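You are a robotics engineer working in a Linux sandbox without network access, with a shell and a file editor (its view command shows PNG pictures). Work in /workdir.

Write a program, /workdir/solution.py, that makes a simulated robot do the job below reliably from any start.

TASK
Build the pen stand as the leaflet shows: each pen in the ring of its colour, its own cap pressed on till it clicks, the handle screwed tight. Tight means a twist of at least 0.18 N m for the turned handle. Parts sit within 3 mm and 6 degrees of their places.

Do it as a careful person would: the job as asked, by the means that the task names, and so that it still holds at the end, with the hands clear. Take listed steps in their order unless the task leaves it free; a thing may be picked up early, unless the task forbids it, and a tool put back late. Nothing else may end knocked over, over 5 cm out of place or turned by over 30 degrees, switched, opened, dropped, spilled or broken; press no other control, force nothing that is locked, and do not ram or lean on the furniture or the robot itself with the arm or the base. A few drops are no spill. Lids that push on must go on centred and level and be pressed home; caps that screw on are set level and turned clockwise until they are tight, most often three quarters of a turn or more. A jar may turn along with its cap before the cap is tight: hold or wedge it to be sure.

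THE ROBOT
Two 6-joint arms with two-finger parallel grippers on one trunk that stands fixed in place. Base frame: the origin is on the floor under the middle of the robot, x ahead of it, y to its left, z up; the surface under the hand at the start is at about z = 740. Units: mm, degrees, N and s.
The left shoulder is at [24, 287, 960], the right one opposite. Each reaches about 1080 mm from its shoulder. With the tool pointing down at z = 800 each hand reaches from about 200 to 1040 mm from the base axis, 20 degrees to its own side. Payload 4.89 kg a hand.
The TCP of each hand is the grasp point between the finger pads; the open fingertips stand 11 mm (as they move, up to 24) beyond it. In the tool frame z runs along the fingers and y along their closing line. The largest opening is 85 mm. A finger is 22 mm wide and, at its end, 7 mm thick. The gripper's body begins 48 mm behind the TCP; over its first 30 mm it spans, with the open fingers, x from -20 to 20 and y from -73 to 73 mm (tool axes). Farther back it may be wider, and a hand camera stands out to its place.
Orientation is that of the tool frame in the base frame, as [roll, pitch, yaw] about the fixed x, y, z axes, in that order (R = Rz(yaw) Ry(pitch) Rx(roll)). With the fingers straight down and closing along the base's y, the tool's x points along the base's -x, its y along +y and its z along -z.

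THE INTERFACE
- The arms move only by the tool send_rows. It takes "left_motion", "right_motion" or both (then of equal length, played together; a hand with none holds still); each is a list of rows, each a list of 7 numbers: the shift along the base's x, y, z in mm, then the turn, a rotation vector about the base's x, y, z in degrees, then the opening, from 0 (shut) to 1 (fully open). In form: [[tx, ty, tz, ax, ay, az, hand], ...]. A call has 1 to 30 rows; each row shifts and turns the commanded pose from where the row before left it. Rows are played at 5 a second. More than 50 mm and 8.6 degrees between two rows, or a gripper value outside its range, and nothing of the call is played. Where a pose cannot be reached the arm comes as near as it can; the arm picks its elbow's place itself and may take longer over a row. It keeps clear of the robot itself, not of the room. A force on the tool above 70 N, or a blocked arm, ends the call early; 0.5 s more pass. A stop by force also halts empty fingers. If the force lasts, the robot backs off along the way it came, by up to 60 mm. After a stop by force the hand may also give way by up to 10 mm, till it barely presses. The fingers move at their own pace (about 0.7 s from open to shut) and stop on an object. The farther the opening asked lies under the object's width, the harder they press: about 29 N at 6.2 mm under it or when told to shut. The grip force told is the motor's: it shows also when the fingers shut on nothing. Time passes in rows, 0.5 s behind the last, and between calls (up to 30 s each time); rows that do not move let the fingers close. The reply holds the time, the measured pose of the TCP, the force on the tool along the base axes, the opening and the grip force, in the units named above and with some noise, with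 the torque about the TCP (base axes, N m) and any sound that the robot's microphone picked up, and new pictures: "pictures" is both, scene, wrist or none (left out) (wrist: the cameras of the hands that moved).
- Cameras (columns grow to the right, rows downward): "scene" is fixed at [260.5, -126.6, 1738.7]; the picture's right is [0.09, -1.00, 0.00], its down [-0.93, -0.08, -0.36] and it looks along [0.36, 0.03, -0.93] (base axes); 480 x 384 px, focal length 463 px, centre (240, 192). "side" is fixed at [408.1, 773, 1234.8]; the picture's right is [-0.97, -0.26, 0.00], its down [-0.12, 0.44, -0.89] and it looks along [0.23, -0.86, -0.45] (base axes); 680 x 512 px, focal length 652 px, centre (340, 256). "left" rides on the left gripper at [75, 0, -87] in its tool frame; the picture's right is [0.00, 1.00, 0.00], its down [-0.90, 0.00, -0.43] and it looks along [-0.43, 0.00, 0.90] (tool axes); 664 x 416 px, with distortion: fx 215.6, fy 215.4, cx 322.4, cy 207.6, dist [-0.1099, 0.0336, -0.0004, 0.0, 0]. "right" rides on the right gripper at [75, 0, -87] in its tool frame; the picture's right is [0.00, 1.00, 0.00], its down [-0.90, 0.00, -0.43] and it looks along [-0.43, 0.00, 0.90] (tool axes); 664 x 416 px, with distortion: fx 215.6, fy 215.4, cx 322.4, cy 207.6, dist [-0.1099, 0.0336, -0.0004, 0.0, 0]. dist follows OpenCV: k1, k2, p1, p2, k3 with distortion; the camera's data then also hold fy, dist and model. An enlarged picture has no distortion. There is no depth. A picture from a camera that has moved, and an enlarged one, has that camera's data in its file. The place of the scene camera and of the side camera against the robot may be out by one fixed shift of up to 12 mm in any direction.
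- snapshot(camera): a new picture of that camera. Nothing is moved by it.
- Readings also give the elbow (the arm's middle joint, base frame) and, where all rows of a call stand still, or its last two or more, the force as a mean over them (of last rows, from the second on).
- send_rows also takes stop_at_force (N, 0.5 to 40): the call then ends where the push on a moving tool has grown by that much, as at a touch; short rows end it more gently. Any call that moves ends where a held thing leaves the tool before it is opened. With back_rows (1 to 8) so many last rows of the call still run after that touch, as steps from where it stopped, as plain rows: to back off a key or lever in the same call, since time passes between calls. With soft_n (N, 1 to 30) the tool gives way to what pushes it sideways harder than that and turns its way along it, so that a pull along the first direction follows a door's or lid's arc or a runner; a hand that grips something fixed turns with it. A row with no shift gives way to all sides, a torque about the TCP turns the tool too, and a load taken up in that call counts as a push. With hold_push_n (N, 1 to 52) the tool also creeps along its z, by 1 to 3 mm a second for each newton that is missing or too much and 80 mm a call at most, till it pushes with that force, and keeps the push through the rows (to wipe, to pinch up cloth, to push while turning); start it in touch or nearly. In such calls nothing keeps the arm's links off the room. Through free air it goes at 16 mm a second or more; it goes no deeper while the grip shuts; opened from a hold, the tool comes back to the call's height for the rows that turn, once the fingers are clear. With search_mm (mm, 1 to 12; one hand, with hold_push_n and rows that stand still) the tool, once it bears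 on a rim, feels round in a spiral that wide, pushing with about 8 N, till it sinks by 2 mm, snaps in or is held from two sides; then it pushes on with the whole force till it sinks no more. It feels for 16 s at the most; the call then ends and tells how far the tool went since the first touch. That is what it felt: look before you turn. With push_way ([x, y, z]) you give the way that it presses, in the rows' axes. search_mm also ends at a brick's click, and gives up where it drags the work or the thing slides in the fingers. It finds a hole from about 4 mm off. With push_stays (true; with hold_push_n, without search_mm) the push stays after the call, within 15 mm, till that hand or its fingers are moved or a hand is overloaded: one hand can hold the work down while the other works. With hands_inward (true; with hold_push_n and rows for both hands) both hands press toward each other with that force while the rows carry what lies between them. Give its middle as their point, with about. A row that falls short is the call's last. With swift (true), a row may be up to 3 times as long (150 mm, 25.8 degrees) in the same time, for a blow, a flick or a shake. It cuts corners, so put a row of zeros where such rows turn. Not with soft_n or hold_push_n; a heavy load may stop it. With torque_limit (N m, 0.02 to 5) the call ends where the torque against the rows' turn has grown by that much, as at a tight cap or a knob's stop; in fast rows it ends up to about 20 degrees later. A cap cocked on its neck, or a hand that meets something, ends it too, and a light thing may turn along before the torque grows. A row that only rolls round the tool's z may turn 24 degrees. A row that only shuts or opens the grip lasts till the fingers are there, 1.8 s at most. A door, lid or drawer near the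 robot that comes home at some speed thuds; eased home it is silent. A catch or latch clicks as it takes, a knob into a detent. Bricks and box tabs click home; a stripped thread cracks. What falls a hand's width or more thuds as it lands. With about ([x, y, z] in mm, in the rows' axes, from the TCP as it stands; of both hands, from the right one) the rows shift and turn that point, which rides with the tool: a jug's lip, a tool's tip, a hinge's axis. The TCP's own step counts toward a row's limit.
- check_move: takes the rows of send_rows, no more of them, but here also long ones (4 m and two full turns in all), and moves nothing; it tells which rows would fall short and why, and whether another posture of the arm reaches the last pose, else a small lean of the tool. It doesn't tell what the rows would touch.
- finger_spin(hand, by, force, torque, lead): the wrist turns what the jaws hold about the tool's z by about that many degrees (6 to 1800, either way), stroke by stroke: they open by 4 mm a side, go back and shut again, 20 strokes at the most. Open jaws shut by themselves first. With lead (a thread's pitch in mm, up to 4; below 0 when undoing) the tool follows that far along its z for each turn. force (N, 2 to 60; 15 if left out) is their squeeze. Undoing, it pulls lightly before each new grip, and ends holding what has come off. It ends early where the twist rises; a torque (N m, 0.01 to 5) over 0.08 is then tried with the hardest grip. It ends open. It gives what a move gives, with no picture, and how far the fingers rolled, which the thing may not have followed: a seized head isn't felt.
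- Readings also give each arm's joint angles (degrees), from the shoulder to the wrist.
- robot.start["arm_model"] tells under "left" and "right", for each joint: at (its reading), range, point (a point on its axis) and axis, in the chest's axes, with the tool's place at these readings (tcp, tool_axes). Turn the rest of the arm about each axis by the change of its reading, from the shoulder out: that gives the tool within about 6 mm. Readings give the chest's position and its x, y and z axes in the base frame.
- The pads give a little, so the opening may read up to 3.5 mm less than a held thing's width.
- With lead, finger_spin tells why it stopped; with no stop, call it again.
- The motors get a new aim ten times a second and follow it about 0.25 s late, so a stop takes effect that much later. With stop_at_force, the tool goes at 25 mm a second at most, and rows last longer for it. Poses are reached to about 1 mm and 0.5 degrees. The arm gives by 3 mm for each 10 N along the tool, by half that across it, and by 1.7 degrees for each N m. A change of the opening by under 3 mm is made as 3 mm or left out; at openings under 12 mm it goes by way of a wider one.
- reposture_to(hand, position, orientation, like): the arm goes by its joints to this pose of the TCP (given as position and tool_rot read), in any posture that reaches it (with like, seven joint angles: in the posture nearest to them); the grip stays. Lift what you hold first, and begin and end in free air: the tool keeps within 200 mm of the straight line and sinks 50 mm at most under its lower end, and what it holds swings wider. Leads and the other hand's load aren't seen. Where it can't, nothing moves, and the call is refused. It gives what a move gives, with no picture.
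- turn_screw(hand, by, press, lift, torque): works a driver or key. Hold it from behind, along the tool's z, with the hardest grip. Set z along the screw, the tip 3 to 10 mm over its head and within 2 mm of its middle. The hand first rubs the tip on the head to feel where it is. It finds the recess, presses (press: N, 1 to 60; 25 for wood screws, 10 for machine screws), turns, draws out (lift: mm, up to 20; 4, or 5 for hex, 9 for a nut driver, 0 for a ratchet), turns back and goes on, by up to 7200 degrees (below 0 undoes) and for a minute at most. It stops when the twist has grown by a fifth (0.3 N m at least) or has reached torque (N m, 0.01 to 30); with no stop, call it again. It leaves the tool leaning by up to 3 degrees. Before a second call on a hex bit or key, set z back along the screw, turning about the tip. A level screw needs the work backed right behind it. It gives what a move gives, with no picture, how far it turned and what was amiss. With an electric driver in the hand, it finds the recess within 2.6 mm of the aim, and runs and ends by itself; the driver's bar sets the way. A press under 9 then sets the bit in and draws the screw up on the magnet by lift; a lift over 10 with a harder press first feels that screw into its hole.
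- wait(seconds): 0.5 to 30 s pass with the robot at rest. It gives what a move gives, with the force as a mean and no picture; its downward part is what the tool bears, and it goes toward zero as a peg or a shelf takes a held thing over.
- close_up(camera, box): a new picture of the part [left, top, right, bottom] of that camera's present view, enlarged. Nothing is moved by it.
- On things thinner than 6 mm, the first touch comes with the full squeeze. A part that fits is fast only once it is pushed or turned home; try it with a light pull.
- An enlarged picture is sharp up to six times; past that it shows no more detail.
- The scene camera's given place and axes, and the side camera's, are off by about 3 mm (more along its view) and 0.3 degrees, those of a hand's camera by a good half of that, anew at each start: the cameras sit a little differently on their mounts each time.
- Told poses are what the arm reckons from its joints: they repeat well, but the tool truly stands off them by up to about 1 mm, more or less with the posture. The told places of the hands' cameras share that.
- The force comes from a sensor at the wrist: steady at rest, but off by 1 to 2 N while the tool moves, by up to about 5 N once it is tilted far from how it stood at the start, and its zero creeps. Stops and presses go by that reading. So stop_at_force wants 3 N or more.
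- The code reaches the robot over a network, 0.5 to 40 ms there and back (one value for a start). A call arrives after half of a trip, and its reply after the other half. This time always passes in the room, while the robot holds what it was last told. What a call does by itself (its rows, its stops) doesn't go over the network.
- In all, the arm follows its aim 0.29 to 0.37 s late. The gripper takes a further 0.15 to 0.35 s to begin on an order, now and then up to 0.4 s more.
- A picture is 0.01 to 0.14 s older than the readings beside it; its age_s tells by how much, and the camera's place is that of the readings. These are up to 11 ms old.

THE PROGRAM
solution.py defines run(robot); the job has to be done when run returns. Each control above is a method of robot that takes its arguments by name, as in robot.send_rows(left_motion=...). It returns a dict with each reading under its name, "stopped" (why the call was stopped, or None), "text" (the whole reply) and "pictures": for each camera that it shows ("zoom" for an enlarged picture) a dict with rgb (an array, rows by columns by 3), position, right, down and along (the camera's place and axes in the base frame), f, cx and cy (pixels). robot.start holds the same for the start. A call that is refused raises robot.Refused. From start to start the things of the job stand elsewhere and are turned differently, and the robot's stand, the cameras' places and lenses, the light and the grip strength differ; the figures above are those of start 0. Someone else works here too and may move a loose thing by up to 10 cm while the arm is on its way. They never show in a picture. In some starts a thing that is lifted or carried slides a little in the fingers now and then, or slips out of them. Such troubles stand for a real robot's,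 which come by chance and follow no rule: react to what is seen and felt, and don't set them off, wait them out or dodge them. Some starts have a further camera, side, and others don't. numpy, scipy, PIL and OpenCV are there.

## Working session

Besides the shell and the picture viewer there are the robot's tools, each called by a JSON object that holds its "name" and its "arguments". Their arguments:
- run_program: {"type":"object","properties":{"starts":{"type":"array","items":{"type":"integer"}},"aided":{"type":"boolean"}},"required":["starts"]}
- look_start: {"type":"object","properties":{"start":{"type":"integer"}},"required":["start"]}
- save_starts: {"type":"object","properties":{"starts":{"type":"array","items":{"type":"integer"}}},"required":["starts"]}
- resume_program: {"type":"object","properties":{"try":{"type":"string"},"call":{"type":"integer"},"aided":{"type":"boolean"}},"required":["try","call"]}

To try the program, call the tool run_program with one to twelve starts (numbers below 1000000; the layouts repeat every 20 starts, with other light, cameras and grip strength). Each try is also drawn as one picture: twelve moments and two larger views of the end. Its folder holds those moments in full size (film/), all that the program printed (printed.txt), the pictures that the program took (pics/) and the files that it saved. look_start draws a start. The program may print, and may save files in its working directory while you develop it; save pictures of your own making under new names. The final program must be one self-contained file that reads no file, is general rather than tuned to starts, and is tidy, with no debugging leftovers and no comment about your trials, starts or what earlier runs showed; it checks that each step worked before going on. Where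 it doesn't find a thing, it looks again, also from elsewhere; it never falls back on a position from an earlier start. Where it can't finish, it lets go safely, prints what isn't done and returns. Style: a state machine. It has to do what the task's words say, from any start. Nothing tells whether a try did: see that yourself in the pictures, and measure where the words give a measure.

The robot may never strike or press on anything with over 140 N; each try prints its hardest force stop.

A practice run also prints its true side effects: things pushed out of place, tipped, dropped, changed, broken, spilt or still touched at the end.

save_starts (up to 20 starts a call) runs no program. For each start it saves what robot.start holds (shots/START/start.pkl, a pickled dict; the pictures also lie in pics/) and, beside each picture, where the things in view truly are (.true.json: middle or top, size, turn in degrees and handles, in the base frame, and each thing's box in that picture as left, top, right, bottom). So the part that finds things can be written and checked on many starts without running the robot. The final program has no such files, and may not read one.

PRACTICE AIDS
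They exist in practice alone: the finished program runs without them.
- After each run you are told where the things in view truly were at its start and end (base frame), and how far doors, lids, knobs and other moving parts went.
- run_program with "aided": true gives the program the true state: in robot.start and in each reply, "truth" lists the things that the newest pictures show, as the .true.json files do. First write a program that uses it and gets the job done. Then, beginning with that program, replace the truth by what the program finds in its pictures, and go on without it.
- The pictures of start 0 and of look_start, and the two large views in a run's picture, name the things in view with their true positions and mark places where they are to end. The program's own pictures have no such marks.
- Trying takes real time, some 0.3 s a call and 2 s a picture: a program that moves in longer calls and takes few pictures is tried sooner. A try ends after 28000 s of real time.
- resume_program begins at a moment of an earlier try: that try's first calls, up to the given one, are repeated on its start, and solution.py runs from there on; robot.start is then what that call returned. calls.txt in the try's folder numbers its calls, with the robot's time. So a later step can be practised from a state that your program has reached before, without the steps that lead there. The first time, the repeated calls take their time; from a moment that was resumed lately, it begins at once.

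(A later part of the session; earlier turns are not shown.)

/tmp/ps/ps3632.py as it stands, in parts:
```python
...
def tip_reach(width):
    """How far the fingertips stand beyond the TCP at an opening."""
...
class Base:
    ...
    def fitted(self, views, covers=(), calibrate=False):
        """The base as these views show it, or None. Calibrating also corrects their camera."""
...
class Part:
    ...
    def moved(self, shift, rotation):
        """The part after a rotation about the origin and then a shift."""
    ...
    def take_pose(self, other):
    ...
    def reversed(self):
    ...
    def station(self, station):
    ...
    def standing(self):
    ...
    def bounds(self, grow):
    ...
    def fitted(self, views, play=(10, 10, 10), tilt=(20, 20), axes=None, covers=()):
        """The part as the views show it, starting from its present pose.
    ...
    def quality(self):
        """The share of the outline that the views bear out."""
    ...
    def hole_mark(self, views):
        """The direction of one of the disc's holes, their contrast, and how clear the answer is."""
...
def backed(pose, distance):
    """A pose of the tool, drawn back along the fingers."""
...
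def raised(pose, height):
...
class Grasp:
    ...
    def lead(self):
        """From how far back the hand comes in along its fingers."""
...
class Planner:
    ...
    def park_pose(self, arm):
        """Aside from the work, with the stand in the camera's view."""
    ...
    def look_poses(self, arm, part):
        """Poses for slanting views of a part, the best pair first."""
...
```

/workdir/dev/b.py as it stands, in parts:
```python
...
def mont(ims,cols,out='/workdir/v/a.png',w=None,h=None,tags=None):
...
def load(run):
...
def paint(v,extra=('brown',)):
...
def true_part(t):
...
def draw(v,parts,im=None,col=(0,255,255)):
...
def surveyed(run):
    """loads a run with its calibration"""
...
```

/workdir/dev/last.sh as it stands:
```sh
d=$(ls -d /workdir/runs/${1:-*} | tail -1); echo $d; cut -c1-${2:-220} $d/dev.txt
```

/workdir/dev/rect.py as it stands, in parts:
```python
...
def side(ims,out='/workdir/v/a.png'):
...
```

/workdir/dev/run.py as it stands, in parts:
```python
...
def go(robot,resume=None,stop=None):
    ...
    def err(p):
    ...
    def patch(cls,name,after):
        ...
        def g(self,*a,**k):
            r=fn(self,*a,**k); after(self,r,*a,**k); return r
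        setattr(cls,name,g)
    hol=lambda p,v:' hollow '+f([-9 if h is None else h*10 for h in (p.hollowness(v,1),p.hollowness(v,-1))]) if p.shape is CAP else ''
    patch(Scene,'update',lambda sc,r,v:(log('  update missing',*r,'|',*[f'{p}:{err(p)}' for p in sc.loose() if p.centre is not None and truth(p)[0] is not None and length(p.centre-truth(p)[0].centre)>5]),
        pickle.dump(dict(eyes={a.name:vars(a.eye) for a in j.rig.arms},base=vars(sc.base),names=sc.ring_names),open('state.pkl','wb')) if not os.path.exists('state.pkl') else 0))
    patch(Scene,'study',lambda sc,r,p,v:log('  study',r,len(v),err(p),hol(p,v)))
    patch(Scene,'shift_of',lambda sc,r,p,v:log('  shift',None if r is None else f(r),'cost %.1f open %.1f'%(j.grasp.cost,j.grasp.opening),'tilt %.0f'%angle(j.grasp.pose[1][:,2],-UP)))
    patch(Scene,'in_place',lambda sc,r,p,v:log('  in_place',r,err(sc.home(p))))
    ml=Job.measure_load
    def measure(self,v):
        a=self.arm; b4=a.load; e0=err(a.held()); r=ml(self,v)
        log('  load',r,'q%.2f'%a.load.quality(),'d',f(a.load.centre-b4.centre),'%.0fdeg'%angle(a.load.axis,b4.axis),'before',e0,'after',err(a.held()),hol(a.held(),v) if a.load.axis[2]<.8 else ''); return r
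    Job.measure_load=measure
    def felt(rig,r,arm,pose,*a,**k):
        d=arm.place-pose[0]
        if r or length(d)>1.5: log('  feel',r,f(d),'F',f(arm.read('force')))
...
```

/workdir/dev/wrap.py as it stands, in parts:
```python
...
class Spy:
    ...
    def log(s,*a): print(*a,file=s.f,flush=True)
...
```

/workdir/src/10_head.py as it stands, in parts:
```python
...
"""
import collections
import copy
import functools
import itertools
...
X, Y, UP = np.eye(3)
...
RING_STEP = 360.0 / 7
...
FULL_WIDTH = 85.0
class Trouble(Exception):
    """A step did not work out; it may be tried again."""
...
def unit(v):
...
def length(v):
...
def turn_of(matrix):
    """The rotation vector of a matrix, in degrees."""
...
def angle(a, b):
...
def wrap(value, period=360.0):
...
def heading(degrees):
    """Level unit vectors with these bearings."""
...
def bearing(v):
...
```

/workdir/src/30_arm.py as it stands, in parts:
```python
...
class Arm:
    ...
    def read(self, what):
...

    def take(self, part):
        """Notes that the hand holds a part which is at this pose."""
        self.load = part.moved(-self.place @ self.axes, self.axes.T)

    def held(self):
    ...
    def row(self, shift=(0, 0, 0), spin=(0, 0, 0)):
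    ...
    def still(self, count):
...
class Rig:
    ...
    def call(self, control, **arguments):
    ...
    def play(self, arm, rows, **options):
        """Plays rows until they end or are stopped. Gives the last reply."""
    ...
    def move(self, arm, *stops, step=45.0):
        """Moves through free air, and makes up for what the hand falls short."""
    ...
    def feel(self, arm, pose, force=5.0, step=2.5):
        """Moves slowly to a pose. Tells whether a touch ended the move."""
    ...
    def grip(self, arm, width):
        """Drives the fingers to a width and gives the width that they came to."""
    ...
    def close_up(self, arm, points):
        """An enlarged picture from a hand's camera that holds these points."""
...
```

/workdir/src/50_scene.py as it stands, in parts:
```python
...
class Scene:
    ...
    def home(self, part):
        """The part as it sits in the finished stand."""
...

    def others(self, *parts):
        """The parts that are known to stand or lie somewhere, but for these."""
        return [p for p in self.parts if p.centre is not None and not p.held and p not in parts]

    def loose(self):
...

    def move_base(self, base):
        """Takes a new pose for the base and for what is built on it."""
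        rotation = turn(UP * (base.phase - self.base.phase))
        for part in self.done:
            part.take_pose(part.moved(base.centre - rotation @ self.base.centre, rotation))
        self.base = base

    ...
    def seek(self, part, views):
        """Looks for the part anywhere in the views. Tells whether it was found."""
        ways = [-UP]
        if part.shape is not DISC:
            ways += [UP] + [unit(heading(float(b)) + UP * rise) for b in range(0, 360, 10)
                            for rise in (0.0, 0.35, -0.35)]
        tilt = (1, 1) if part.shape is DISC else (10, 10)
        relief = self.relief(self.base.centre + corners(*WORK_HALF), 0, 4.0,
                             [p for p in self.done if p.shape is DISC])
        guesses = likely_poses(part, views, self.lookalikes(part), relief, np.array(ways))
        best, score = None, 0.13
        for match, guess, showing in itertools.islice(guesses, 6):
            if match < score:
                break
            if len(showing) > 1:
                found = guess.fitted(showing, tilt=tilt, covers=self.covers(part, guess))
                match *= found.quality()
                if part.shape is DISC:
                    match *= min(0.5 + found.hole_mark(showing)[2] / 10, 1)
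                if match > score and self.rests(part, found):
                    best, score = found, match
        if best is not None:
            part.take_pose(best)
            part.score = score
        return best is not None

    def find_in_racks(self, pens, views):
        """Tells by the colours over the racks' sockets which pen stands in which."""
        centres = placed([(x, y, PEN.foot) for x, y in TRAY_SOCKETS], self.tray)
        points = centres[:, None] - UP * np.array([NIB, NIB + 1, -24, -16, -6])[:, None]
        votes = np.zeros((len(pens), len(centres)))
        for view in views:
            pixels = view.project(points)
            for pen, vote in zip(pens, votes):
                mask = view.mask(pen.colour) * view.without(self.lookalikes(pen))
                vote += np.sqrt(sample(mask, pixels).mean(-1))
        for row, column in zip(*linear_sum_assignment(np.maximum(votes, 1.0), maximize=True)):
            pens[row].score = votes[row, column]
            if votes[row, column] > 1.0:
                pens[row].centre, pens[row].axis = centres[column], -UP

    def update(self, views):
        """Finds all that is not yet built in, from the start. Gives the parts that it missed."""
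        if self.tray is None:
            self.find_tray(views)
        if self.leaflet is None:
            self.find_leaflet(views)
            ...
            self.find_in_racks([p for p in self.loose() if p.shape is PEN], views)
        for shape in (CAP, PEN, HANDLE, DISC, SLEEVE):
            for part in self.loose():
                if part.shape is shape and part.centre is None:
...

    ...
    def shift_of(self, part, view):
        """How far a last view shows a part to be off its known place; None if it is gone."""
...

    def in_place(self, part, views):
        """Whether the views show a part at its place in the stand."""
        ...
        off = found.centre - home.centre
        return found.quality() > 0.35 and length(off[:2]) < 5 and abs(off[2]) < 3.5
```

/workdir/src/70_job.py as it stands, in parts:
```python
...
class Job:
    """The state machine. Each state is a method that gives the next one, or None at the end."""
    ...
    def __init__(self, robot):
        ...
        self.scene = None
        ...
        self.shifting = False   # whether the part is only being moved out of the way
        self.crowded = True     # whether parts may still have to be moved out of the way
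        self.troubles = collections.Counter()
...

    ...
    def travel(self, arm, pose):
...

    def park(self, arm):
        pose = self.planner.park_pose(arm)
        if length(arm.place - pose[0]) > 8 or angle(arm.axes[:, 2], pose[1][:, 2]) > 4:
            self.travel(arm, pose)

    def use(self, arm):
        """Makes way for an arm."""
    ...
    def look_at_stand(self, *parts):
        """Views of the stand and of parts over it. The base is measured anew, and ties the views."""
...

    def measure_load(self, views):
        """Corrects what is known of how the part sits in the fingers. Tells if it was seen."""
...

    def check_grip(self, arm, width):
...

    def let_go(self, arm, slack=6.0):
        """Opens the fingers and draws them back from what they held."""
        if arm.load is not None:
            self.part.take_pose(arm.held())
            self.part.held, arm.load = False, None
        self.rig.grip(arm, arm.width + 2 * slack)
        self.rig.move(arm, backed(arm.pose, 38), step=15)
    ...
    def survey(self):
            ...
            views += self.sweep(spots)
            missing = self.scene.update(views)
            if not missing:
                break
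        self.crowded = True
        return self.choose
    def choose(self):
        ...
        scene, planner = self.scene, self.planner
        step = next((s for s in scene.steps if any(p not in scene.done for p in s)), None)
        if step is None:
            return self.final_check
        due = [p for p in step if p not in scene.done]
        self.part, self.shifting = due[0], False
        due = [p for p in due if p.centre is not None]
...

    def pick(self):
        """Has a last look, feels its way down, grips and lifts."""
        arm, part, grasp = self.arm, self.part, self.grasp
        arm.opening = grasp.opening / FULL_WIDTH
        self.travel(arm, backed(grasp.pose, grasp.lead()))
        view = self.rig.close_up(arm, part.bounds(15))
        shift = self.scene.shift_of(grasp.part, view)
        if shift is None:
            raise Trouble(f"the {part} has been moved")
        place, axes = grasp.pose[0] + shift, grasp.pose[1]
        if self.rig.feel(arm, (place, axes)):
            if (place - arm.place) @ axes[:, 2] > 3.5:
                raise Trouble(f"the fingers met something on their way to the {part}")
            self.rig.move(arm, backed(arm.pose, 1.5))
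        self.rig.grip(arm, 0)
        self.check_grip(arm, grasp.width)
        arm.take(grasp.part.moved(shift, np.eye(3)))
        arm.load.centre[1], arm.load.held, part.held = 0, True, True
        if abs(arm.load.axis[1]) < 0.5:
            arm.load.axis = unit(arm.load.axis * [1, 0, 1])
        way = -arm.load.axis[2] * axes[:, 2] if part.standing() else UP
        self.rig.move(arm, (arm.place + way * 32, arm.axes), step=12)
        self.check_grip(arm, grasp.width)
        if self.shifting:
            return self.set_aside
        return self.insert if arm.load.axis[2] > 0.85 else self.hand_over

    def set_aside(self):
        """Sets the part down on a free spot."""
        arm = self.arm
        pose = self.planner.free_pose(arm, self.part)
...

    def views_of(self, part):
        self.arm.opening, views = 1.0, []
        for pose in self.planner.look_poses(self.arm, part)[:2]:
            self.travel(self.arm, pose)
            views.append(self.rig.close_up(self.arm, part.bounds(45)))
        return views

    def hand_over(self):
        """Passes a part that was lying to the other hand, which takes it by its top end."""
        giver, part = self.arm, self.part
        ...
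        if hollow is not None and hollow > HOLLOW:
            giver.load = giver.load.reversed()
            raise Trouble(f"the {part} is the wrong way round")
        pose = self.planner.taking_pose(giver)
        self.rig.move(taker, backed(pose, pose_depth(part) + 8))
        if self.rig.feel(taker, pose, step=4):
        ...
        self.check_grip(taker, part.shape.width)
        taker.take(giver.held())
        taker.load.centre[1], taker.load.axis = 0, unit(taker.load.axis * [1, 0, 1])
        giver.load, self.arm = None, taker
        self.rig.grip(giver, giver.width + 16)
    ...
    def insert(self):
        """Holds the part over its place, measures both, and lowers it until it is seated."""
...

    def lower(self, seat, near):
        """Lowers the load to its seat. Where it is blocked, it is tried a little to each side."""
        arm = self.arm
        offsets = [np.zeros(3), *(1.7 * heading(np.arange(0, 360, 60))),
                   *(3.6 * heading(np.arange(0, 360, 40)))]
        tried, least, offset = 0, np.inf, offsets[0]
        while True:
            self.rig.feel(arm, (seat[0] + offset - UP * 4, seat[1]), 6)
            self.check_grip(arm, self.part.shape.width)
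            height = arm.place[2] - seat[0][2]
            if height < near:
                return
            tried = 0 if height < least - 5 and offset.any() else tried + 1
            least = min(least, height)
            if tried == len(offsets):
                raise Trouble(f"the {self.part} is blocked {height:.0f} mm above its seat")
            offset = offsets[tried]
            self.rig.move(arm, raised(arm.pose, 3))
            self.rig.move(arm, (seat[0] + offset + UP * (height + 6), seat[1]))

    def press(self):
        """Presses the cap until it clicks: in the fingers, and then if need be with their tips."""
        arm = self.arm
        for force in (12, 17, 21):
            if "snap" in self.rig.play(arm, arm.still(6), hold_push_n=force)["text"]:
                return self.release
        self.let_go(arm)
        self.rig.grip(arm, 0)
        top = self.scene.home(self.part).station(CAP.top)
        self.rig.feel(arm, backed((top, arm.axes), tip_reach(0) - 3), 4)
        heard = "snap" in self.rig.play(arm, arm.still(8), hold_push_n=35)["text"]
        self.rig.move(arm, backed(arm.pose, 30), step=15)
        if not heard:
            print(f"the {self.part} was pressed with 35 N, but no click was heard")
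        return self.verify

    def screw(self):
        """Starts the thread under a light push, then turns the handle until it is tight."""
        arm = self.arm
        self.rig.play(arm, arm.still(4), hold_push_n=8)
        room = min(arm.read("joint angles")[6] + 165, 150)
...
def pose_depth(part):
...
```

```bash
cd /workdir && python - <<'E'
s=open('src/70_job.py').read()
def rep(a,b,cnt=1):
    global s
    assert a in s,a
    s=s.replace(a,b)
def between(a,b,new):
    global s
    i=s.index(a); j=s.index(b,i) if b else len(s); s=s[:i]+new+s[j:]

rep('''        self.crowded = True     # whether''','''        self.crowded = True     # whether''')
between("    def pick(self):","    def set_aside(self):",'''    def pick(self):
        """Has a last look, feels its way down, grips and lifts."""
        arm, part, grasp = self.arm, self.part, self.grasp
        arm.opening = grasp.opening / FULL_WIDTH
        self.travel(arm, backed(grasp.pose, grasp.lead()))
        view = self.rig.close_up(arm, part.bounds(15))
        shift = self.scene.shift_of(grasp.part, view)
        if shift is None:
            raise Trouble(f"the {part} has been moved")
        place, axes = grasp.pose[0] + shift, grasp.pose[1]
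        if self.rig.feel(arm, (place, axes)):
            if (place - arm.place) @ axes[:, 2] > 3.5:
                raise Trouble(f"the fingers met something on their way to the {part}")
            self.rig.move(arm, backed(arm.pose, 1.5))
        self.rig.grip(arm, 0)
        self.check_grip(arm, grasp.width)
        arm.take(grasp.part.moved(shift, np.eye(3)), between_pads=True)
        part.held = True
        if part.shape in (CAP, HANDLE) and self.scene.sits_at_home(part):
            return self.press if part.shape is CAP else self.screw
        way = -part.axis if part.standing() else UP
        self.rig.move(arm, (arm.place + way * 32, arm.axes), step=12)
        self.check_grip(arm, grasp.width)
        return self.set_aside if self.shifting else self.onward()

    def onward(self):
        """The state that takes the load on towards its place."""
        return self.insert if self.arm.load.axis[2] > 0.85 else self.hand_over

''')
between("    def views_of(self, part):","    def hand_over(self):","")
rep("    def measure_load(self, views):",'''    def views_of(self, part):
        """Two close views of a part, from either side."""
        self.arm.opening, views = 1.0, []
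        for pose in self.planner.look_poses(self.arm, part)[:2]:
            self.travel(self.arm, pose)
            views.append(self.rig.close_up(self.arm, part.bounds(45)))
        return views

    def measure_load(self, views):''')
rep("backed(pose, pose_depth(part) + 8)","backed(pose, part.shape.grip - part.shape.top + 8)")
rep('''        taker.take(giver.held())
        taker.load.centre[1], taker.load.axis = 0, unit(taker.load.axis * [1, 0, 1])
''','''        taker.take(giver.held(), between_pads=True)
''')
between("    def lower(self, seat, near):",None,'''    def lower(self, seat, near):
        """Lowers the load to its seat. Where it is blocked, it is tried a little to each side."""
        arm = self.arm
        offsets = [np.zeros(3), *(1.7 * heading(np.arange(0, 360, 60))),
                   *(3.6 * heading(np.arange(0, 360, 40)))]
        tried, least, offset = 0, np.inf, offsets[0]
        while True:
            touched = self.rig.feel(arm, (seat[0] + offset - UP * 8, seat[1]), 6)
            self.check_grip(arm, self.part.shape.width)
            if not touched:
                raise Trouble(f"the {self.part} finds no seat")
            height = arm.place[2] - seat[0][2]
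            if height < near:
                return
            tried = 0 if height < least - 5 and offset.any() else tried + 1
            least = min(least, height)
            if tried == len(offsets):
                raise Trouble(f"the {self.part} is blocked {height:.0f} mm above its seat")
            offset = offsets[tried]
            self.rig.move(arm, raised(arm.pose, 3))
            self.rig.move(arm, (seat[0] + offset + UP * (height + 6), seat[1]))

    def press(self):
        """Presses the cap until it clicks: in the fingers, and then if need be with their tips."""
        arm = self.arm
        for force in (17, 21):
            if "snap" in self.rig.play(arm, arm.still(6), hold_push_n=force)["text"]:
                return self.release
        self.let_go(arm)
        self.rig.grip(arm, 0)
        top = self.scene.home(self.part).station(CAP.top)
        self.rig.feel(arm, backed((top, arm.axes), tip_reach(0) - 3), 4)
        if "snap" not in self.rig.play(arm, arm.still(8), hold_push_n=35)["text"]:
            print(f"the {self.part} was pressed with 35 N, but no click was heard")
        return self.release

    def screw(self):
        """Starts the thread under a light push, then turns the handle until it is tight."""
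        arm = self.arm
        self.rig.play(arm, arm.still(4), hold_push_n=8)
        room = min(arm.read("joint angles")[6] + 165, 150)
        self.rig.play(arm, [arm.row(spin=-10 * UP)] * max(int(room / 10), 1),
                      hold_push_n=8, torque_limit=0.15)
        self.drop_load(arm)
        for _ in range(5):
            reply = self.rig.call("finger_spin", hand=arm.name, by=1800, force=20,
                                  torque=0.24, lead=1)
            arm.opening = arm.width / FULL_WIDTH
            if "rose to the torque" in reply["text"]:
                return self.release
        raise Trouble("the handle does not get tight")

    def release(self):
        """Leaves the part in the stand."""
        self.drop_load(self.arm)
        self.part.take_pose(self.scene.home(self.part))
        self.scene.done.append(self.part)
        self.let_go(self.arm, 5)
        return self.verify

    def verify(self):
        """Looks whether the part has stayed in its place."""
        self.rig.move(self.arm, raised(self.arm.pose, 50))
        self.confirm(self.part, self.look_at_stand())
        print(f"the {self.part} is in its place")
        return self.choose

    def confirm(self, part, views):
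        """Takes a part off the list of those done if these and further views miss it."""
        if not (self.scene.in_place(part, views) or self.scene.in_place(part, self.views_of(part))):
            self.scene.done.remove(part)
            raise Trouble(f"the {part} is not in its place")

    def final_check(self):
        """Has a last look at the top parts, which hold all the others, and clears the hands."""
        self.use(self.arm)
        self.park(self.arm)
        views = self.look_at_stand()
        for self.part in [p for p in self.scene.done if p.shape in (CAP, HANDLE)]:
            self.confirm(self.part, views)
        self.park(self.arm)
        print("the pen stand is built")

    def free_hands(self):
        """Notes a load that was lost, and draws back and parks the empty hands."""
        for arm in self.rig.arms:
            if arm.load is not None and self.rig.grip(arm, 0) < 5:
                self.drop_load(arm)
                self.part.centre = None
        for arm in self.rig.arms:
            if arm.load is None and not self.parked(arm):
                self.rig.grip(arm, max(arm.width + 6, arm.opening * FULL_WIDTH))
                self.rig.move(arm, backed(arm.pose, 45), step=15)
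                self.park(arm)

    def recover(self):
        """After a trouble, tries again with what is still held or has all looked for anew."""
        if self.scene is None or not self.scene.ring_names:
            return self.find_base
        self.free_hands()
        if self.arm.load is None:
            return self.survey
        wrong_end = self.arm.load.axis[2] <= 0.85 and self.shifting
        return self.set_aside if wrong_end or self.troubles[self.part] % 3 == 0 else self.onward()

    def give_up(self):
        """Sets down what is held, clears the hands and tells what is left."""
        if self.scene is None:
            print("not done: all of the job")
            return
        with contextlib.suppress(Trouble):
            self.free_hands()
            if self.arm.load is not None:
                self.set_aside()
                self.park(self.arm)
        print("not done:", ", ".join(map(str, self.scene.loose())) or "the last check")


def run(robot):
    Job(robot).run()
''')
rep('''        wrong_end = self.arm.load.axis[2] <= 0.85 and self.shifting
        return self.set_aside if wrong_end or self.troubles[self.part] % 3 == 0 else self.onward()
''','''        if self.shifting or self.troubles[self.part] % 3 == 0:
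            return self.set_aside
        return self.onward()
''')
rep('''            giver.load = giver.load.reversed()
''','''            giver.load, self.shifting = giver.load.reversed(), True
''')
rep('''    def park(self, arm):
        pose = self.planner.park_pose(arm)
        if length(arm.place - pose[0]) > 8 or angle(arm.axes[:, 2], pose[1][:, 2]) > 4:
            self.travel(arm, pose)
''','''    def parked(self, arm):
        place, axes = self.planner.park_pose(arm)
        return length(arm.place - place) < 8 and length(turn_of(arm.axes @ axes.T)) < 4

    def park(self, arm):
        if not self.parked(arm):
            self.travel(arm, self.planner.park_pose(arm))
''')
rep('''    def let_go(self, arm, slack=6.0):
        """Opens the fingers and draws them back from what they held."""
        if arm.load is not None:
            self.part.take_pose(arm.held())
            self.part.held, arm.load = False, None
''','''    def drop_load(self, arm):
        """Notes that the part no longer rides with the hand."""
        if arm.load is not None:
            self.part.take_pose(arm.held())
            self.part.held, arm.load = False, None

    def let_go(self, arm, slack=6.0):
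        """Opens the fingers and draws them back from what they held."""
        self.drop_load(arm)
''')
s=s.replace("drop_load","unload")
open('src/70_job.py','w').write(s)

s=open('src/10_head.py').read()
rep("import collections\n","import collections\nimport contextlib\n")
open('src/10_head.py','w').write(s)

s=open('src/30_arm.py').read()
rep('''    def take(self, part):
        """Notes that the hand holds a part which is at this pose."""
        self.load = part.moved(-self.place @ self.axes, self.axes.T)
''','''    def take(self, part, between_pads=False):
        """Notes that the hand holds a part which is at this pose, or was as the pads shut on it."""
        self.load = part.moved(-self.place @ self.axes, self.axes.T)
        self.load.held = True
        if between_pads:
            self.load.centre[1] = 0
            if abs(self.load.axis[1]) < 0.5:
                self.load.axis = unit(self.load.axis * [1, 0, 1])
''')
open('src/30_arm.py','w').write(s)

s=open('src/50_scene.py').read()
rep('''    def others(self, *parts):''','''    def sits_at_home(self, part):
        """Whether a part is known to sit on its place, if perhaps not yet pressed or screwed home."""
        off = part.centre - self.home(part).centre
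        return part.standing() and length(off[:2]) < 5 and -4 < off[2] < 6

    def others(self, *parts):''')
rep('''            part.take_pose(best)
            part.score = score
''','''            part.take_pose(best)
''')
rep('''            pens[row].score = votes[row, column]
''','')
rep('''        for shape in (CAP, PEN, HANDLE, DISC, SLEEVE):
''','''        for part in self.due():
            if part.shape is CAP and self.in_place(part, views, 0.55):
                part.take_pose(self.home(part))
        for shape in (CAP, PEN, HANDLE, DISC, SLEEVE):
''')
rep('''    def move_base(self, base):''','''    def due(self):
        """The loose parts of the leaflet's first step that is not finished."""
        steps = ([p for p in step if p not in self.done] for step in self.steps)
        return next(filter(None, steps), [])

    def move_base(self, base):''')
rep("    def in_place(self, part, views):","    def in_place(self, part, views, quality=0.4):")
rep("found.quality() > 0.35 and length(off[:2])","found.quality() > quality and length(off[:2])")
open('src/50_scene.py','w').write(s)

s=open('src/70_job.py').read()
rep('''        step = next((s for s in scene.steps if any(p not in scene.done for p in s)), None)
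        if step is None:
            return self.final_check
        due = [p for p in step if p not in scene.done]
''','''        due = scene.due()
        if not due:
            return self.final_check
''')
rep('''            missing = self.scene.update(views)
            if not missing:
                break
''','''            if not self.scene.update(views):
                break
''')
open('src/70_job.py','w').write(s)

s=open('dev/run.py').read()
rep("patch(Scene,'in_place',lambda sc,r,p,v:log('  in_place',r,err(sc.home(p))))","""def inpl(sc,r,p,v,*a):
        if a and not r: return
        if p.shape is DISC: m=p.hole_mark(v); log('  mark %.1f clar %.1f'%(wrap(bearing(m[0])-sc.base.phase,RING_STEP),m[2]))
        if not r or a or p.shape in(DISC,HANDLE): log('  in_place',r,p,err(sc.home(p)))
    patch(Scene,'in_place',inpl)""")
open('dev/run.py','w').write(s)
E
cat > solution.py <<'E'
import sys; sys.path.insert(0,'/workdir/dev')
from run import go
def run(robot): go(robot)
E
cd dev && python -c "import b"
```

```text
(no output)
```

{"name": "run_program", "arguments": {"starts": [1,2,3,4], "aided": true}}

```text
start 1: the program ran to its end; ended at 431 s after 270 calls; force stops 0; side effects: none; picture: runs/020_start1/film.png
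truly, at the start (base frame, mm): wooden sleeve middle [532.0, -162.0, 751.0], turned 95.0 degrees; clear guide disc middle [749.0, 355.0, 761.0], turned -122.0 degrees; red paint pen middle [595.0, 189.0, 812.0], turned -90.0 degrees; orange paint pen middle [775.0, 165.0, 812.0], turned -90.0 degrees; yellow paint pen middle [595.0, 330.0, 812.0], turned -90.0 degrees; green paint pen middle [720.0, 165.0, 812.0], turned -90.0 degrees; blue paint pen middle [595.0, 236.0, 812.0], turned -90.0 degrees; purple paint pen middle [595.0, 142.0, 812.0], turned -90.0 degrees; pink paint pen middle [595.0, 283.0, 812.0], turned -90.0 degrees; red pen cap middle [751.0, -308.0, 759.0], turned -174.0 degrees; orange pen cap middle [644.0, -99.0, 759.0], turned 35.0 degrees; yellow pen cap middle [717.0, -111.0, 759.0], turned -23.0 degrees; green pen cap middle [526.0, -294.0, 748.0], turned -39.0 degrees; blue pen cap middle [752.0, 57.0, 759.0], turned -49.0 degrees; purple pen cap middle [680.0, -215.0, 759.0], turned -36.0 degrees; pink pen cap middle [716.0, -216.0, 759.0], turned 134.0 degrees
truly, at the end (base frame, mm): wooden sleeve middle [650.0, 30.0, 795.0], turned -36.0 degrees; clear guide disc middle [749.0, 355.0, 761.0], turned -123.0 degrees; red paint pen middle [595.0, 189.0, 812.0], turned -90.0 degrees; orange paint pen middle [775.0, 165.0, 812.0], turned -90.0 degrees; yellow paint pen middle [595.0, 330.0, 812.0], turned -90.0 degrees; green paint pen middle [720.0, 165.0, 812.0], turned -90.0 degrees; blue paint pen middle [595.0, 236.0, 812.0], turned -90.0 degrees; purple paint pen middle [595.0, 142.0, 812.0], turned -90.0 degrees; pink paint pen middle [595.0, 283.0, 812.0], turned -90.0 degrees; red pen cap middle [751.0, -308.0, 759.0],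 turned -174.0 degrees; orange pen cap middle [644.0, -99.0, 759.0], turned 35.0 degrees; yellow pen cap middle [717.0, -111.0, 759.0], turned -23.0 degrees; green pen cap middle [526.0, -294.0, 748.0], turned -39.0 degrees; blue pen cap middle [752.0, 57.0, 759.0], turned -49.0 degrees; purple pen cap middle [680.0, -215.0, 759.0], turned -36.0 degrees; pink pen cap middle [716.0, -216.0, 759.0], turned 134.0 degrees
hand_over: the right arm was stopped: stopped in row 12 (right hand): the held thing left the tool; the commanded pose is now the measured one
the sleeve is in its place
pick: the disc has been moved
pick: the disc has been moved
pick: the disc has been moved
pick: the disc has been moved
pick: the disc has been moved
pick: the disc has been moved
not done: disc, red pen, orange pen, yellow pen, green pen, blue pen, purple pen, pink pen, red cap, orange cap, yellow cap, green cap, blue cap, purple cap, pink cap, handle

start 2: the program ran to its end; ended at 1366 s after 790 calls; force stops 0; side effects: none; picture: runs/020_start2/film.png
truly, at the start (base frame, mm): wooden sleeve middle [630.0, -171.0, 771.0], turned 160.0 degrees; clear guide disc middle [706.0, 272.0, 761.0], turned -3.0 degrees; red paint pen middle [545.0, 189.0, 812.0], turned -90.0 degrees; orange paint pen middle [725.0, 165.0, 812.0], turned -90.0 degrees; yellow paint pen middle [545.0, 330.0, 812.0], turned -90.0 degrees; green paint pen middle [670.0, 165.0, 812.0], turned -90.0 degrees; blue paint pen middle [545.0, 236.0, 812.0], turned -90.0 degrees; purple paint pen middle [545.0, 142.0, 812.0], turned -90.0 degrees; pink paint pen middle [545.0, 283.0, 812.0], turned -90.0 degrees; red pen cap middle [749.0, -229.0, 759.0], turned 30.0 degrees; orange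 pen cap middle [531.0, -116.0, 759.0], turned 38.0 degrees; yellow pen cap middle [472.0, -210.0, 748.0], turned 9.0 degrees; green pen cap middle [564.0, -268.0, 759.0], turned -45.0 degrees; blue pen cap middle [593.0, -84.0, 759.0], turned -40.0 degrees; purple pen cap middle [649.0, -307.0, 759.0], turned 122.0 degrees; pink pen cap middle [683.0, -112.0, 759.0], turned 136.0 degrees
truly, at the end (base frame, mm): wooden sleeve middle [601.0, 31.0, 795.0], turned 155.0 degrees; clear guide disc middle [601.0, 31.0, 825.0], turned 9.0 degrees; red paint pen middle [551.0, 35.0, 824.0], turned -34.0 degrees; orange paint pen middle [567.0, -6.0, 824.0], turned -123.0 degrees; yellow paint pen middle [609.0, -18.0, 824.0], turned -34.0 degrees; green paint pen middle [645.0, 5.0, 824.0], turned -84.0 degrees; blue paint pen middle [648.0, 49.0, 824.0], turned -94.0 degrees; purple paint pen middle [616.0, 78.0, 824.0], turned -104.0 degrees; pink paint pen middle [432.0, -5.0, 748.0], turned 0.0 degrees; red pen cap middle [551.0, 35.0, 872.0], turned 177.0 degrees; orange pen cap middle [567.0, -6.0, 872.0], turned 176.0 degrees; yellow pen cap middle [609.0, -18.0, 872.0], turned -5.0 degrees; green pen cap middle [645.0, 5.0, 872.0], turned 177.0 degrees; blue pen cap middle [648.0, 49.0, 872.0], turned 176.0 degrees; purple pen cap middle [616.0, 78.0, 872.0], turned 175.0 degrees; pink pen cap middle [433.0, 42.0, 749.0], turned -2.0 degrees
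the sleeve is in its place
the disc is in its place
the red pen is in its place
the orange pen is in its place
the yellow pen is in its place
the green pen is in its place
the blue pen is in its place
the purple pen is in its place
the pink pen is in its place
the red cap is in its place
the orange cap is in its place
the yellow cap is in its place
the green cap is in its place
the blue cap is in its place
the purple cap is in its place
the pink cap is in its place
the handle is in its place
final_check: the pink cap is not in its place
choose: the pink cap is nowhere to be seen
insert: the pink cap is blocked 39 mm above its seat
hand_over: the fingers met the pink cap too early
hand_over: the fingers met the pink cap too early
hand_over: the fingers met the pink cap too early
not done: pink cap

start 3: the program ran to its end; ended at 382 s after 244 calls; force stops 0; side effects: none; picture: runs/020_start3/film.png
truly, at the start (base frame, mm): wooden sleeve middle [655.0, -177.0, 771.0], turned -119.0 degrees; clear guide disc middle [652.0, 374.0, 761.0], turned 160.0 degrees; red paint pen middle [495.0, 239.0, 812.0], turned -90.0 degrees; orange paint pen middle [675.0, 215.0, 812.0], turned -90.0 degrees; yellow paint pen middle [495.0, 380.0, 812.0], turned -90.0 degrees; green paint pen middle [620.0, 215.0, 812.0], turned -90.0 degrees; blue paint pen middle [495.0, 286.0, 812.0], turned -90.0 degrees; purple paint pen middle [495.0, 192.0, 812.0], turned -90.0 degrees; pink paint pen middle [495.0, 333.0, 812.0], turned -90.0 degrees; red pen cap middle [446.0, -144.0, 756.0], turned -100.0 degrees; orange pen cap middle [568.0, -248.0, 759.0], turned -168.0 degrees; yellow pen cap middle [700.0, -183.0, 759.0], turned -96.0 degrees; green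 pen cap middle [439.0, -249.0, 755.0], turned 81.0 degrees; blue pen cap middle [728.0, -159.0, 748.0], turned 4.0 degrees; purple pen cap middle [662.0, -107.0, 759.0], turned 12.0 degrees; pink pen cap middle [477.0, -59.0, 759.0], turned 161.0 degrees
truly, at the end (base frame, mm): wooden sleeve middle [550.0, 80.0, 795.0], turned -119.0 degrees; clear guide disc middle [652.0, 374.0, 761.0], turned 160.0 degrees; red paint pen middle [495.0, 239.0, 812.0], turned -90.0 degrees; orange paint pen middle [675.0, 215.0, 812.0], turned -90.0 degrees; yellow paint pen middle [495.0, 380.0, 812.0], turned -90.0 degrees; green paint pen middle [620.0, 215.0, 812.0], turned -90.0 degrees; blue paint pen middle [495.0, 286.0, 812.0], turned -90.0 degrees; purple paint pen middle [495.0, 192.0, 812.0], turned -90.0 degrees; pink paint pen middle [495.0, 333.0, 812.0], turned -90.0 degrees; red pen cap middle [446.0, -144.0, 756.0], turned -100.0 degrees; orange pen cap middle [568.0, -248.0, 759.0], turned -168.0 degrees; yellow pen cap middle [700.0, -183.0, 759.0], turned -96.0 degrees; green pen cap middle [439.0, -249.0, 755.0], turned 81.0 degrees; blue pen cap middle [728.0, -159.0, 748.0], turned 4.0 degrees; purple pen cap middle [662.0, -107.0, 759.0], turned 12.0 degrees; pink pen cap middle [477.0, -59.0, 759.0], turned 161.0 degrees
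the sleeve is in its place
pick: the disc has been moved
pick: the disc has been moved
pick: the disc has been moved
pick: the disc has been moved
pick: the disc has been moved
pick: the disc has been moved
not done: disc, red pen, orange pen, yellow pen, green pen, blue pen, purple pen, pink pen, red cap, orange cap, yellow cap, green cap, blue cap, purple cap, pink cap, handle

start 4: the program ran to its end; ended at 890 s after 544 calls; force stops 0; side effects: none; picture: runs/020_start4/film.png
truly, at the start (base frame, mm): wooden sleeve middle [659.0, 89.0, 771.0], turned 85.0 degrees; clear guide disc middle [665.0, 379.0, 761.0], turned 1.0 degrees; red paint pen middle [495.0, 239.0, 812.0], turned -90.0 degrees; orange paint pen middle [675.0, 215.0, 812.0], turned -90.0 degrees; yellow paint pen middle [495.0, 380.0, 812.0], turned -90.0 degrees; green paint pen middle [620.0, 215.0, 812.0], turned -90.0 degrees; blue paint pen middle [495.0, 286.0, 812.0], turned -90.0 degrees; purple paint pen middle [495.0, 192.0, 812.0], turned -90.0 degrees; pink paint pen middle [495.0, 333.0, 812.0], turned -90.0 degrees; red pen cap middle [465.0, -184.0, 759.0], turned -160.0 degrees; orange pen cap middle [674.0, -240.0, 759.0], turned 12.0 degrees; yellow pen cap middle [611.0, -32.0, 759.0], turned 9.0 degrees; green pen cap middle [465.0, -270.0, 756.0], turned -158.0 degrees; blue pen cap middle [637.0, -227.0, 759.0], turned -14.0 degrees; purple pen cap middle [658.0, -77.0, 759.0], turned -30.0 degrees; pink pen cap middle [435.0, -146.0, 748.0], turned 175.0 degrees
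truly, at the end (base frame, mm): wooden sleeve middle [550.0, 81.0, 795.0], turned 85.0 degrees; clear guide disc middle [550.0, 80.0, 825.0], turned 13.0 degrees; red paint pen middle [501.0, 80.0, 824.0], turned -32.0 degrees; orange paint pen middle [519.0, 41.0, 824.0], turned -130.0 degrees; yellow paint pen middle [561.0, 31.0, 824.0], turned -30.0 degrees; green paint pen middle [620.0, 215.0, 812.0], turned -90.0 degrees; blue paint pen middle [594.0, 102.0, 824.0], turned -30.0 degrees; purple paint pen middle [561.0, 129.0, 824.0], turned -100.0 degrees; pink paint pen middle [495.0, 333.0, 812.0], turned -90.0 degrees; red pen cap middle [465.0, -184.0, 759.0], turned -160.0 degrees; orange pen cap middle [674.0, -240.0, 759.0], turned 12.0 degrees; yellow pen cap middle [611.0, -32.0, 759.0], turned 9.0 degrees; green pen cap middle [465.0, -270.0, 756.0], turned -158.0 degrees; blue pen cap middle [637.0, -227.0, 759.0], turned -14.0 degrees; purple pen cap middle [658.0, -77.0, 759.0], turned -30.0 degrees; pink pen cap middle [419.0, -130.0, 748.0], turned 175.0 degrees
the sleeve is in its place
the disc is in its place
the red pen is in its place
the orange pen is in its place
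the yellow pen is in its place
pick: the green pen has been moved
the blue pen is in its place
the purple pen is in its place
pick: the pink pen has been moved
pick: the green pen has been moved
pick: the pink pen has been moved
pick: the green pen has been moved
pick: the pink pen has been moved
pick: the green pen has been moved
pick: the pink pen has been moved
pick: the green pen has been moved
pick: the pink pen has been moved
pick: the green pen has been moved
not done: green pen, pink pen, red cap, orange cap, yellow cap, green cap, blue cap, purple cap, pink cap, handle
```

```bash
cd /workdir; sh dev/last.sh 020_start1 | head -42; sh dev/last.sh 020_start2 | grep -n "" | sed -n '/pink cap #/,$p' | head -60
```

```text
/workdir/runs/020_start1
find_base None #0 t0 r0
calibrate None #3 t0 r2
survey  #29 t42 r21
  update missing |
inspect sleeve #49 t69 r55
  study True 2 err [-0.2,-1.1,0.5] 1deg 
pick sleeve #53 t84 r60
  shift [0.2,0.6,0.0] cost 0.0 open 35.6 tilt 1
hand_over sleeve #58 t92 r63
  STOP send_rows stopped in row 12 (right hand): the held thing left the tool; the commanded pose is now the measured one
  TROUBLE the right arm was stopped: stopped in row 12 (right hand): the held thing left the tool; the commanded pose is now the measured one
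recover sleeve #59 t95 r65
survey  #63 t102 r67
  update missing |
inspect sleeve #83 t129 r89
  study True 2 err [-0.6,-0.7,0.5] 0deg 
pick sleeve #87 t141 r93
  shift [0.2,0.3,0.0] cost 0.1 open 35.6 tilt 0
hand_over sleeve #92 t151 r97
  load True q0.82 d [0.4,-0.5,-0.7] 0deg before err [0.4,0.4,0.3] 87deg after err [-0.1,0.2,1.0] 87deg 
insert sleeve #102 t171 r109
  load True q0.88 d [-0.2,-0.1,0.2] 0deg before err [-0.1,-0.1,0.6] 1deg after err [0.1,-0.3,0.4] 1deg 
  feel True [0.1,0.4,8.5] F [-0.4,0.3,2.3]
verify sleeve #112 t189 r121
inspect disc #115 t190 r122
  study True 2 err [0.2,0.7,0.2] 0deg mark 0.3 
pick disc #120 t198 r128
  shift None cost 0.0 open 39.3 tilt 0
  TROUBLE the disc has been moved
recover disc #122 t200 r129
survey  #125 t205 r131
  update missing |
inspect disc #145 t232 r154
  study True 2 err [-0.1,0.6,0.2] 0deg mark 0.3 
pick disc #149 t243 r159
  shift None cost 0.0 open 39.3 tilt 0
  TROUBLE the disc has been moved
recover disc #151 t245 r161
survey  #154 t250 r162
  update missing |
inspect disc #174 t277 r184
176:inspect pink cap #516 t862 r558
177:  study True 2 err [-0.6,-2.3,5.4] 5deg  hollow [4.8,-9.0]
178:pick pink cap #521 t870 r563
179:  shift [-1.3,0.8,-0.0] cost 0.3 open 29.2 tilt 4
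180:hand_over pink cap #526 t880 r566
181:  load True q0.80 d [-4.1,0.2,4.3] 5deg before err [-0.4,-5.6,1.5] 5deg after err [-0.5,0.3,1.3] 1deg  hollow [-9.0,-0.1]
182:insert pink cap #537 t900 r580
183:  load True q0.97 d [-0.7,-0.1,0.3] 1deg before err [-0.6,0.7,1.6] 0deg after err [0.1,0.6,1.3] 1deg 
184:  feel True [0.6,0.3,10.2] F [-0.4,-0.1,2.1]
185:press pink cap #544 t912 r590
186:  HEARD  snap
187:verify pink cap #548 t918 r594
188:inspect handle #551 t919 r596
189:  study True 2  
190:pick handle #556 t926 r601
191:  shift [0.4,0.4,-0.0] cost 0.1 open 27.4 tilt 2
192:hand_over handle #561 t936 r605
193:  load True q0.84 d [-0.4,0.2,-0.6] 1deg before  after  
194:insert handle #572 t957 r617
195:  load True q0.87 d [0.5,0.6,-0.5] 2deg before  after  
196:  feel True [-0.6,-1.0,10.8] F [-2.0,-2.5,0.5]
197:screw handle #579 t967 r625
198:  spin 930.0 6 [1.5,-0.4,168.9]
199:  STOP finger_spin the twist at the wrist rose to the torque asked for
200:  spin 361.0 5 [1.0,-0.1,167.9]
201:verify handle #585 t1084 r714
202:  in_place True handle 
203:final_check handle #588 t1085 r716
204:  in_place False blue cap err [-3.2,3.4,-0.6] 0deg
205:  in_place False purple cap err [-5.2,1.4,-0.6] 0deg
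206:  in_place False pink cap err [-5.5,-2.3,-0.6] 0deg
207:  in_place False pink cap err [-5.5,-2.3,-0.6] 0deg
208:  TROUBLE the pink cap is not in its place
209:recover pink cap #605 t1106 r730
210:survey  #608 t1111 r731
211:  update missing pink cap |
212:  update missing pink cap |
213:  TROUBLE the pink cap is nowhere to be seen
214:recover pink cap #650 t1170 r767
215:survey  #650 t1170 r767
216:  in_place True pink cap err [-5.5,-2.3,-0.6] 0deg
217:  update missing | pink cap:err [-5.5,-2.3,-0.6] 0deg
218:inspect pink cap #670 t1198 r784
219:  study True 2 err [-0.6,0.5,1.2] 1deg  hollow [-9.0,-0.7]
220:pick pink cap #675 t1205 r788
221:  shift [-0.6,-0.4,-0.0] cost 10.7 open 29.5 tilt 1
222:insert pink cap #681 t1216 r793
223:  load True q0.78 d [-0.6,0.3,19.9] 0deg before err [-0.5,-0.2,1.3] 1deg after err [0.1,0.2,-18.7] 1deg 
224:  feel True [0.5,-0.2,46.7] F [0.0,0.0,0.9]
225:  feel True [0.2,0.3,46.7] F [0.1,0.0,0.9]
226:  feel True [-0.6,-0.2,46.7] F [-0.1,-0.1,0.9]
227:  feel True [0.5,0.5,46.6] F [0.4,-0.3,0.7]
228:  feel True [0.5,-0.1,46.7] F [0.3,0.1,0.8]
229:  feel True [-0.2,0.1,46.5] F [0.2,0.0,0.8]
230:  feel True [-0.1,0.0,46.6] F [0.1,0.3,0.9]
231:  feel True [0.1,0.0,46.6] F [0.0,0.1,0.7]
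232:  feel True [-0.4,-0.2,46.5] F [0.3,0.0,1.2]
233:  feel True [0.5,0.3,46.7] F [0.1,-0.3,0.4]
234:  feel True [0.4,-0.1,46.7] F [0.1,0.2,0.8]
235:  feel True [-0.2,-0.5,46.7] F [0.2,-0.6,0.5]
```

View /workdir/runs/020_start2/film.png

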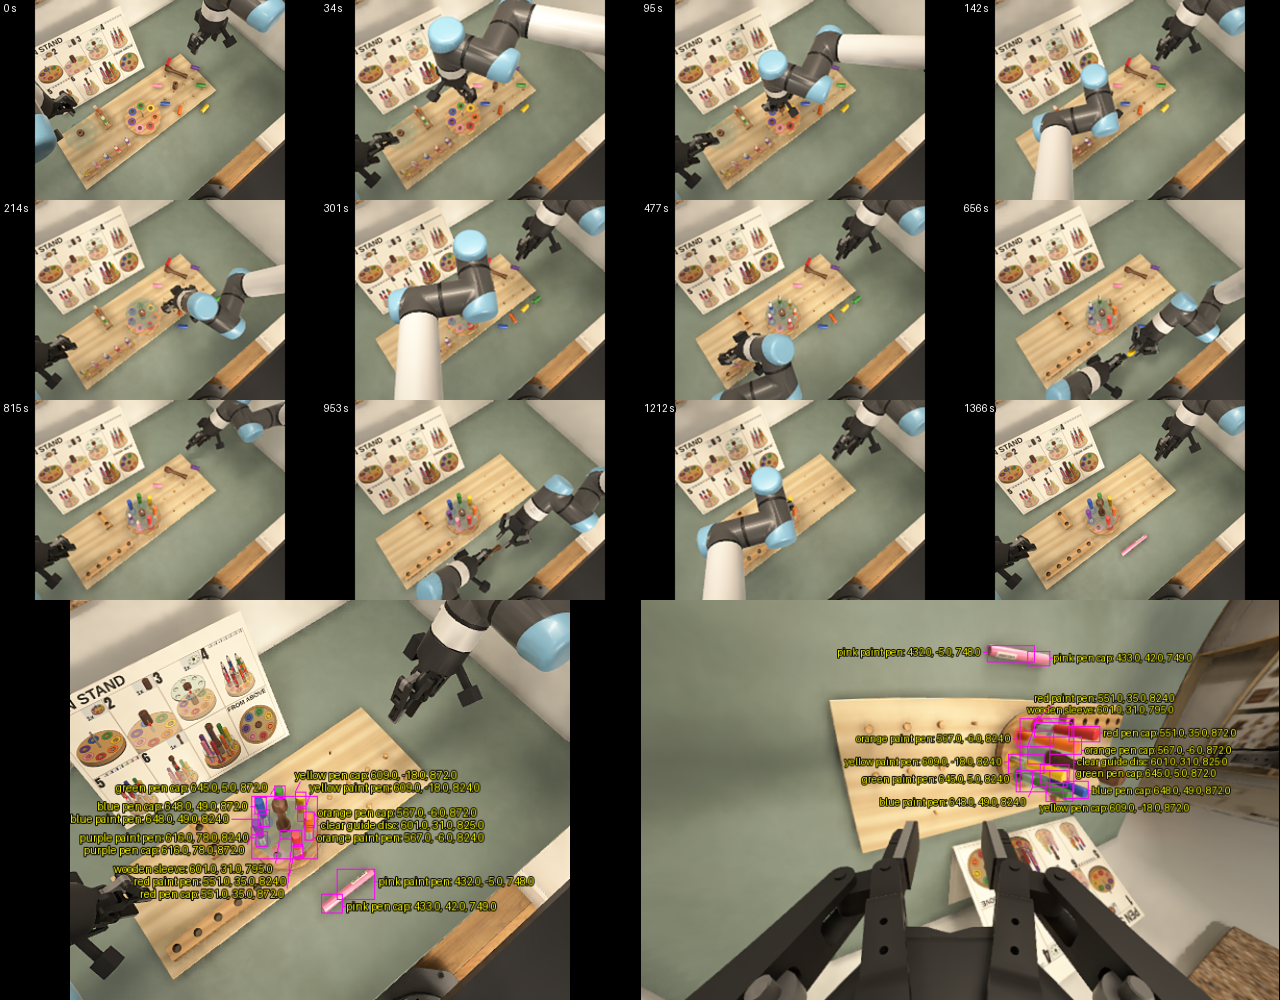

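```bash
cd /workdir/dev && cat > t5.py <<'E'
from b import *
ims=[];tags=[]
for run,tag in (('020_start1','pick disc'),('020_start3','pick disc'),('020_start2','pick disc'),('020_start4','pick green pen'),('020_start4','pick pink pen'),('020_start4','pick blue pen')):
    L,sc,S,st=surveyed(run); e=[e for e in L if e['tag']==tag][0]; v=e['v']
    t=[t for t in e['truth'].values() if str(true_part(t))==tag[5:]][0]; p=true_part(t)
    ims+=[draw(v,[p]),paint(v)]; tags+=[run+' '+tag]*2
    if p.shape is DISC: f=p.fitted([v],(1.5,1.5,.01),(1,1)); print(f.support,f.centre-p.centre)
mont(ims,4,w=400,tags=tags)
E
python t5.py
```

```text
[[51 51]] [-0.   -0.19  0.  ]
[[52 52]] [0.55 0.23 0.  ]
[[51 51]] [ 1.23 -0.03  0.  ]
```

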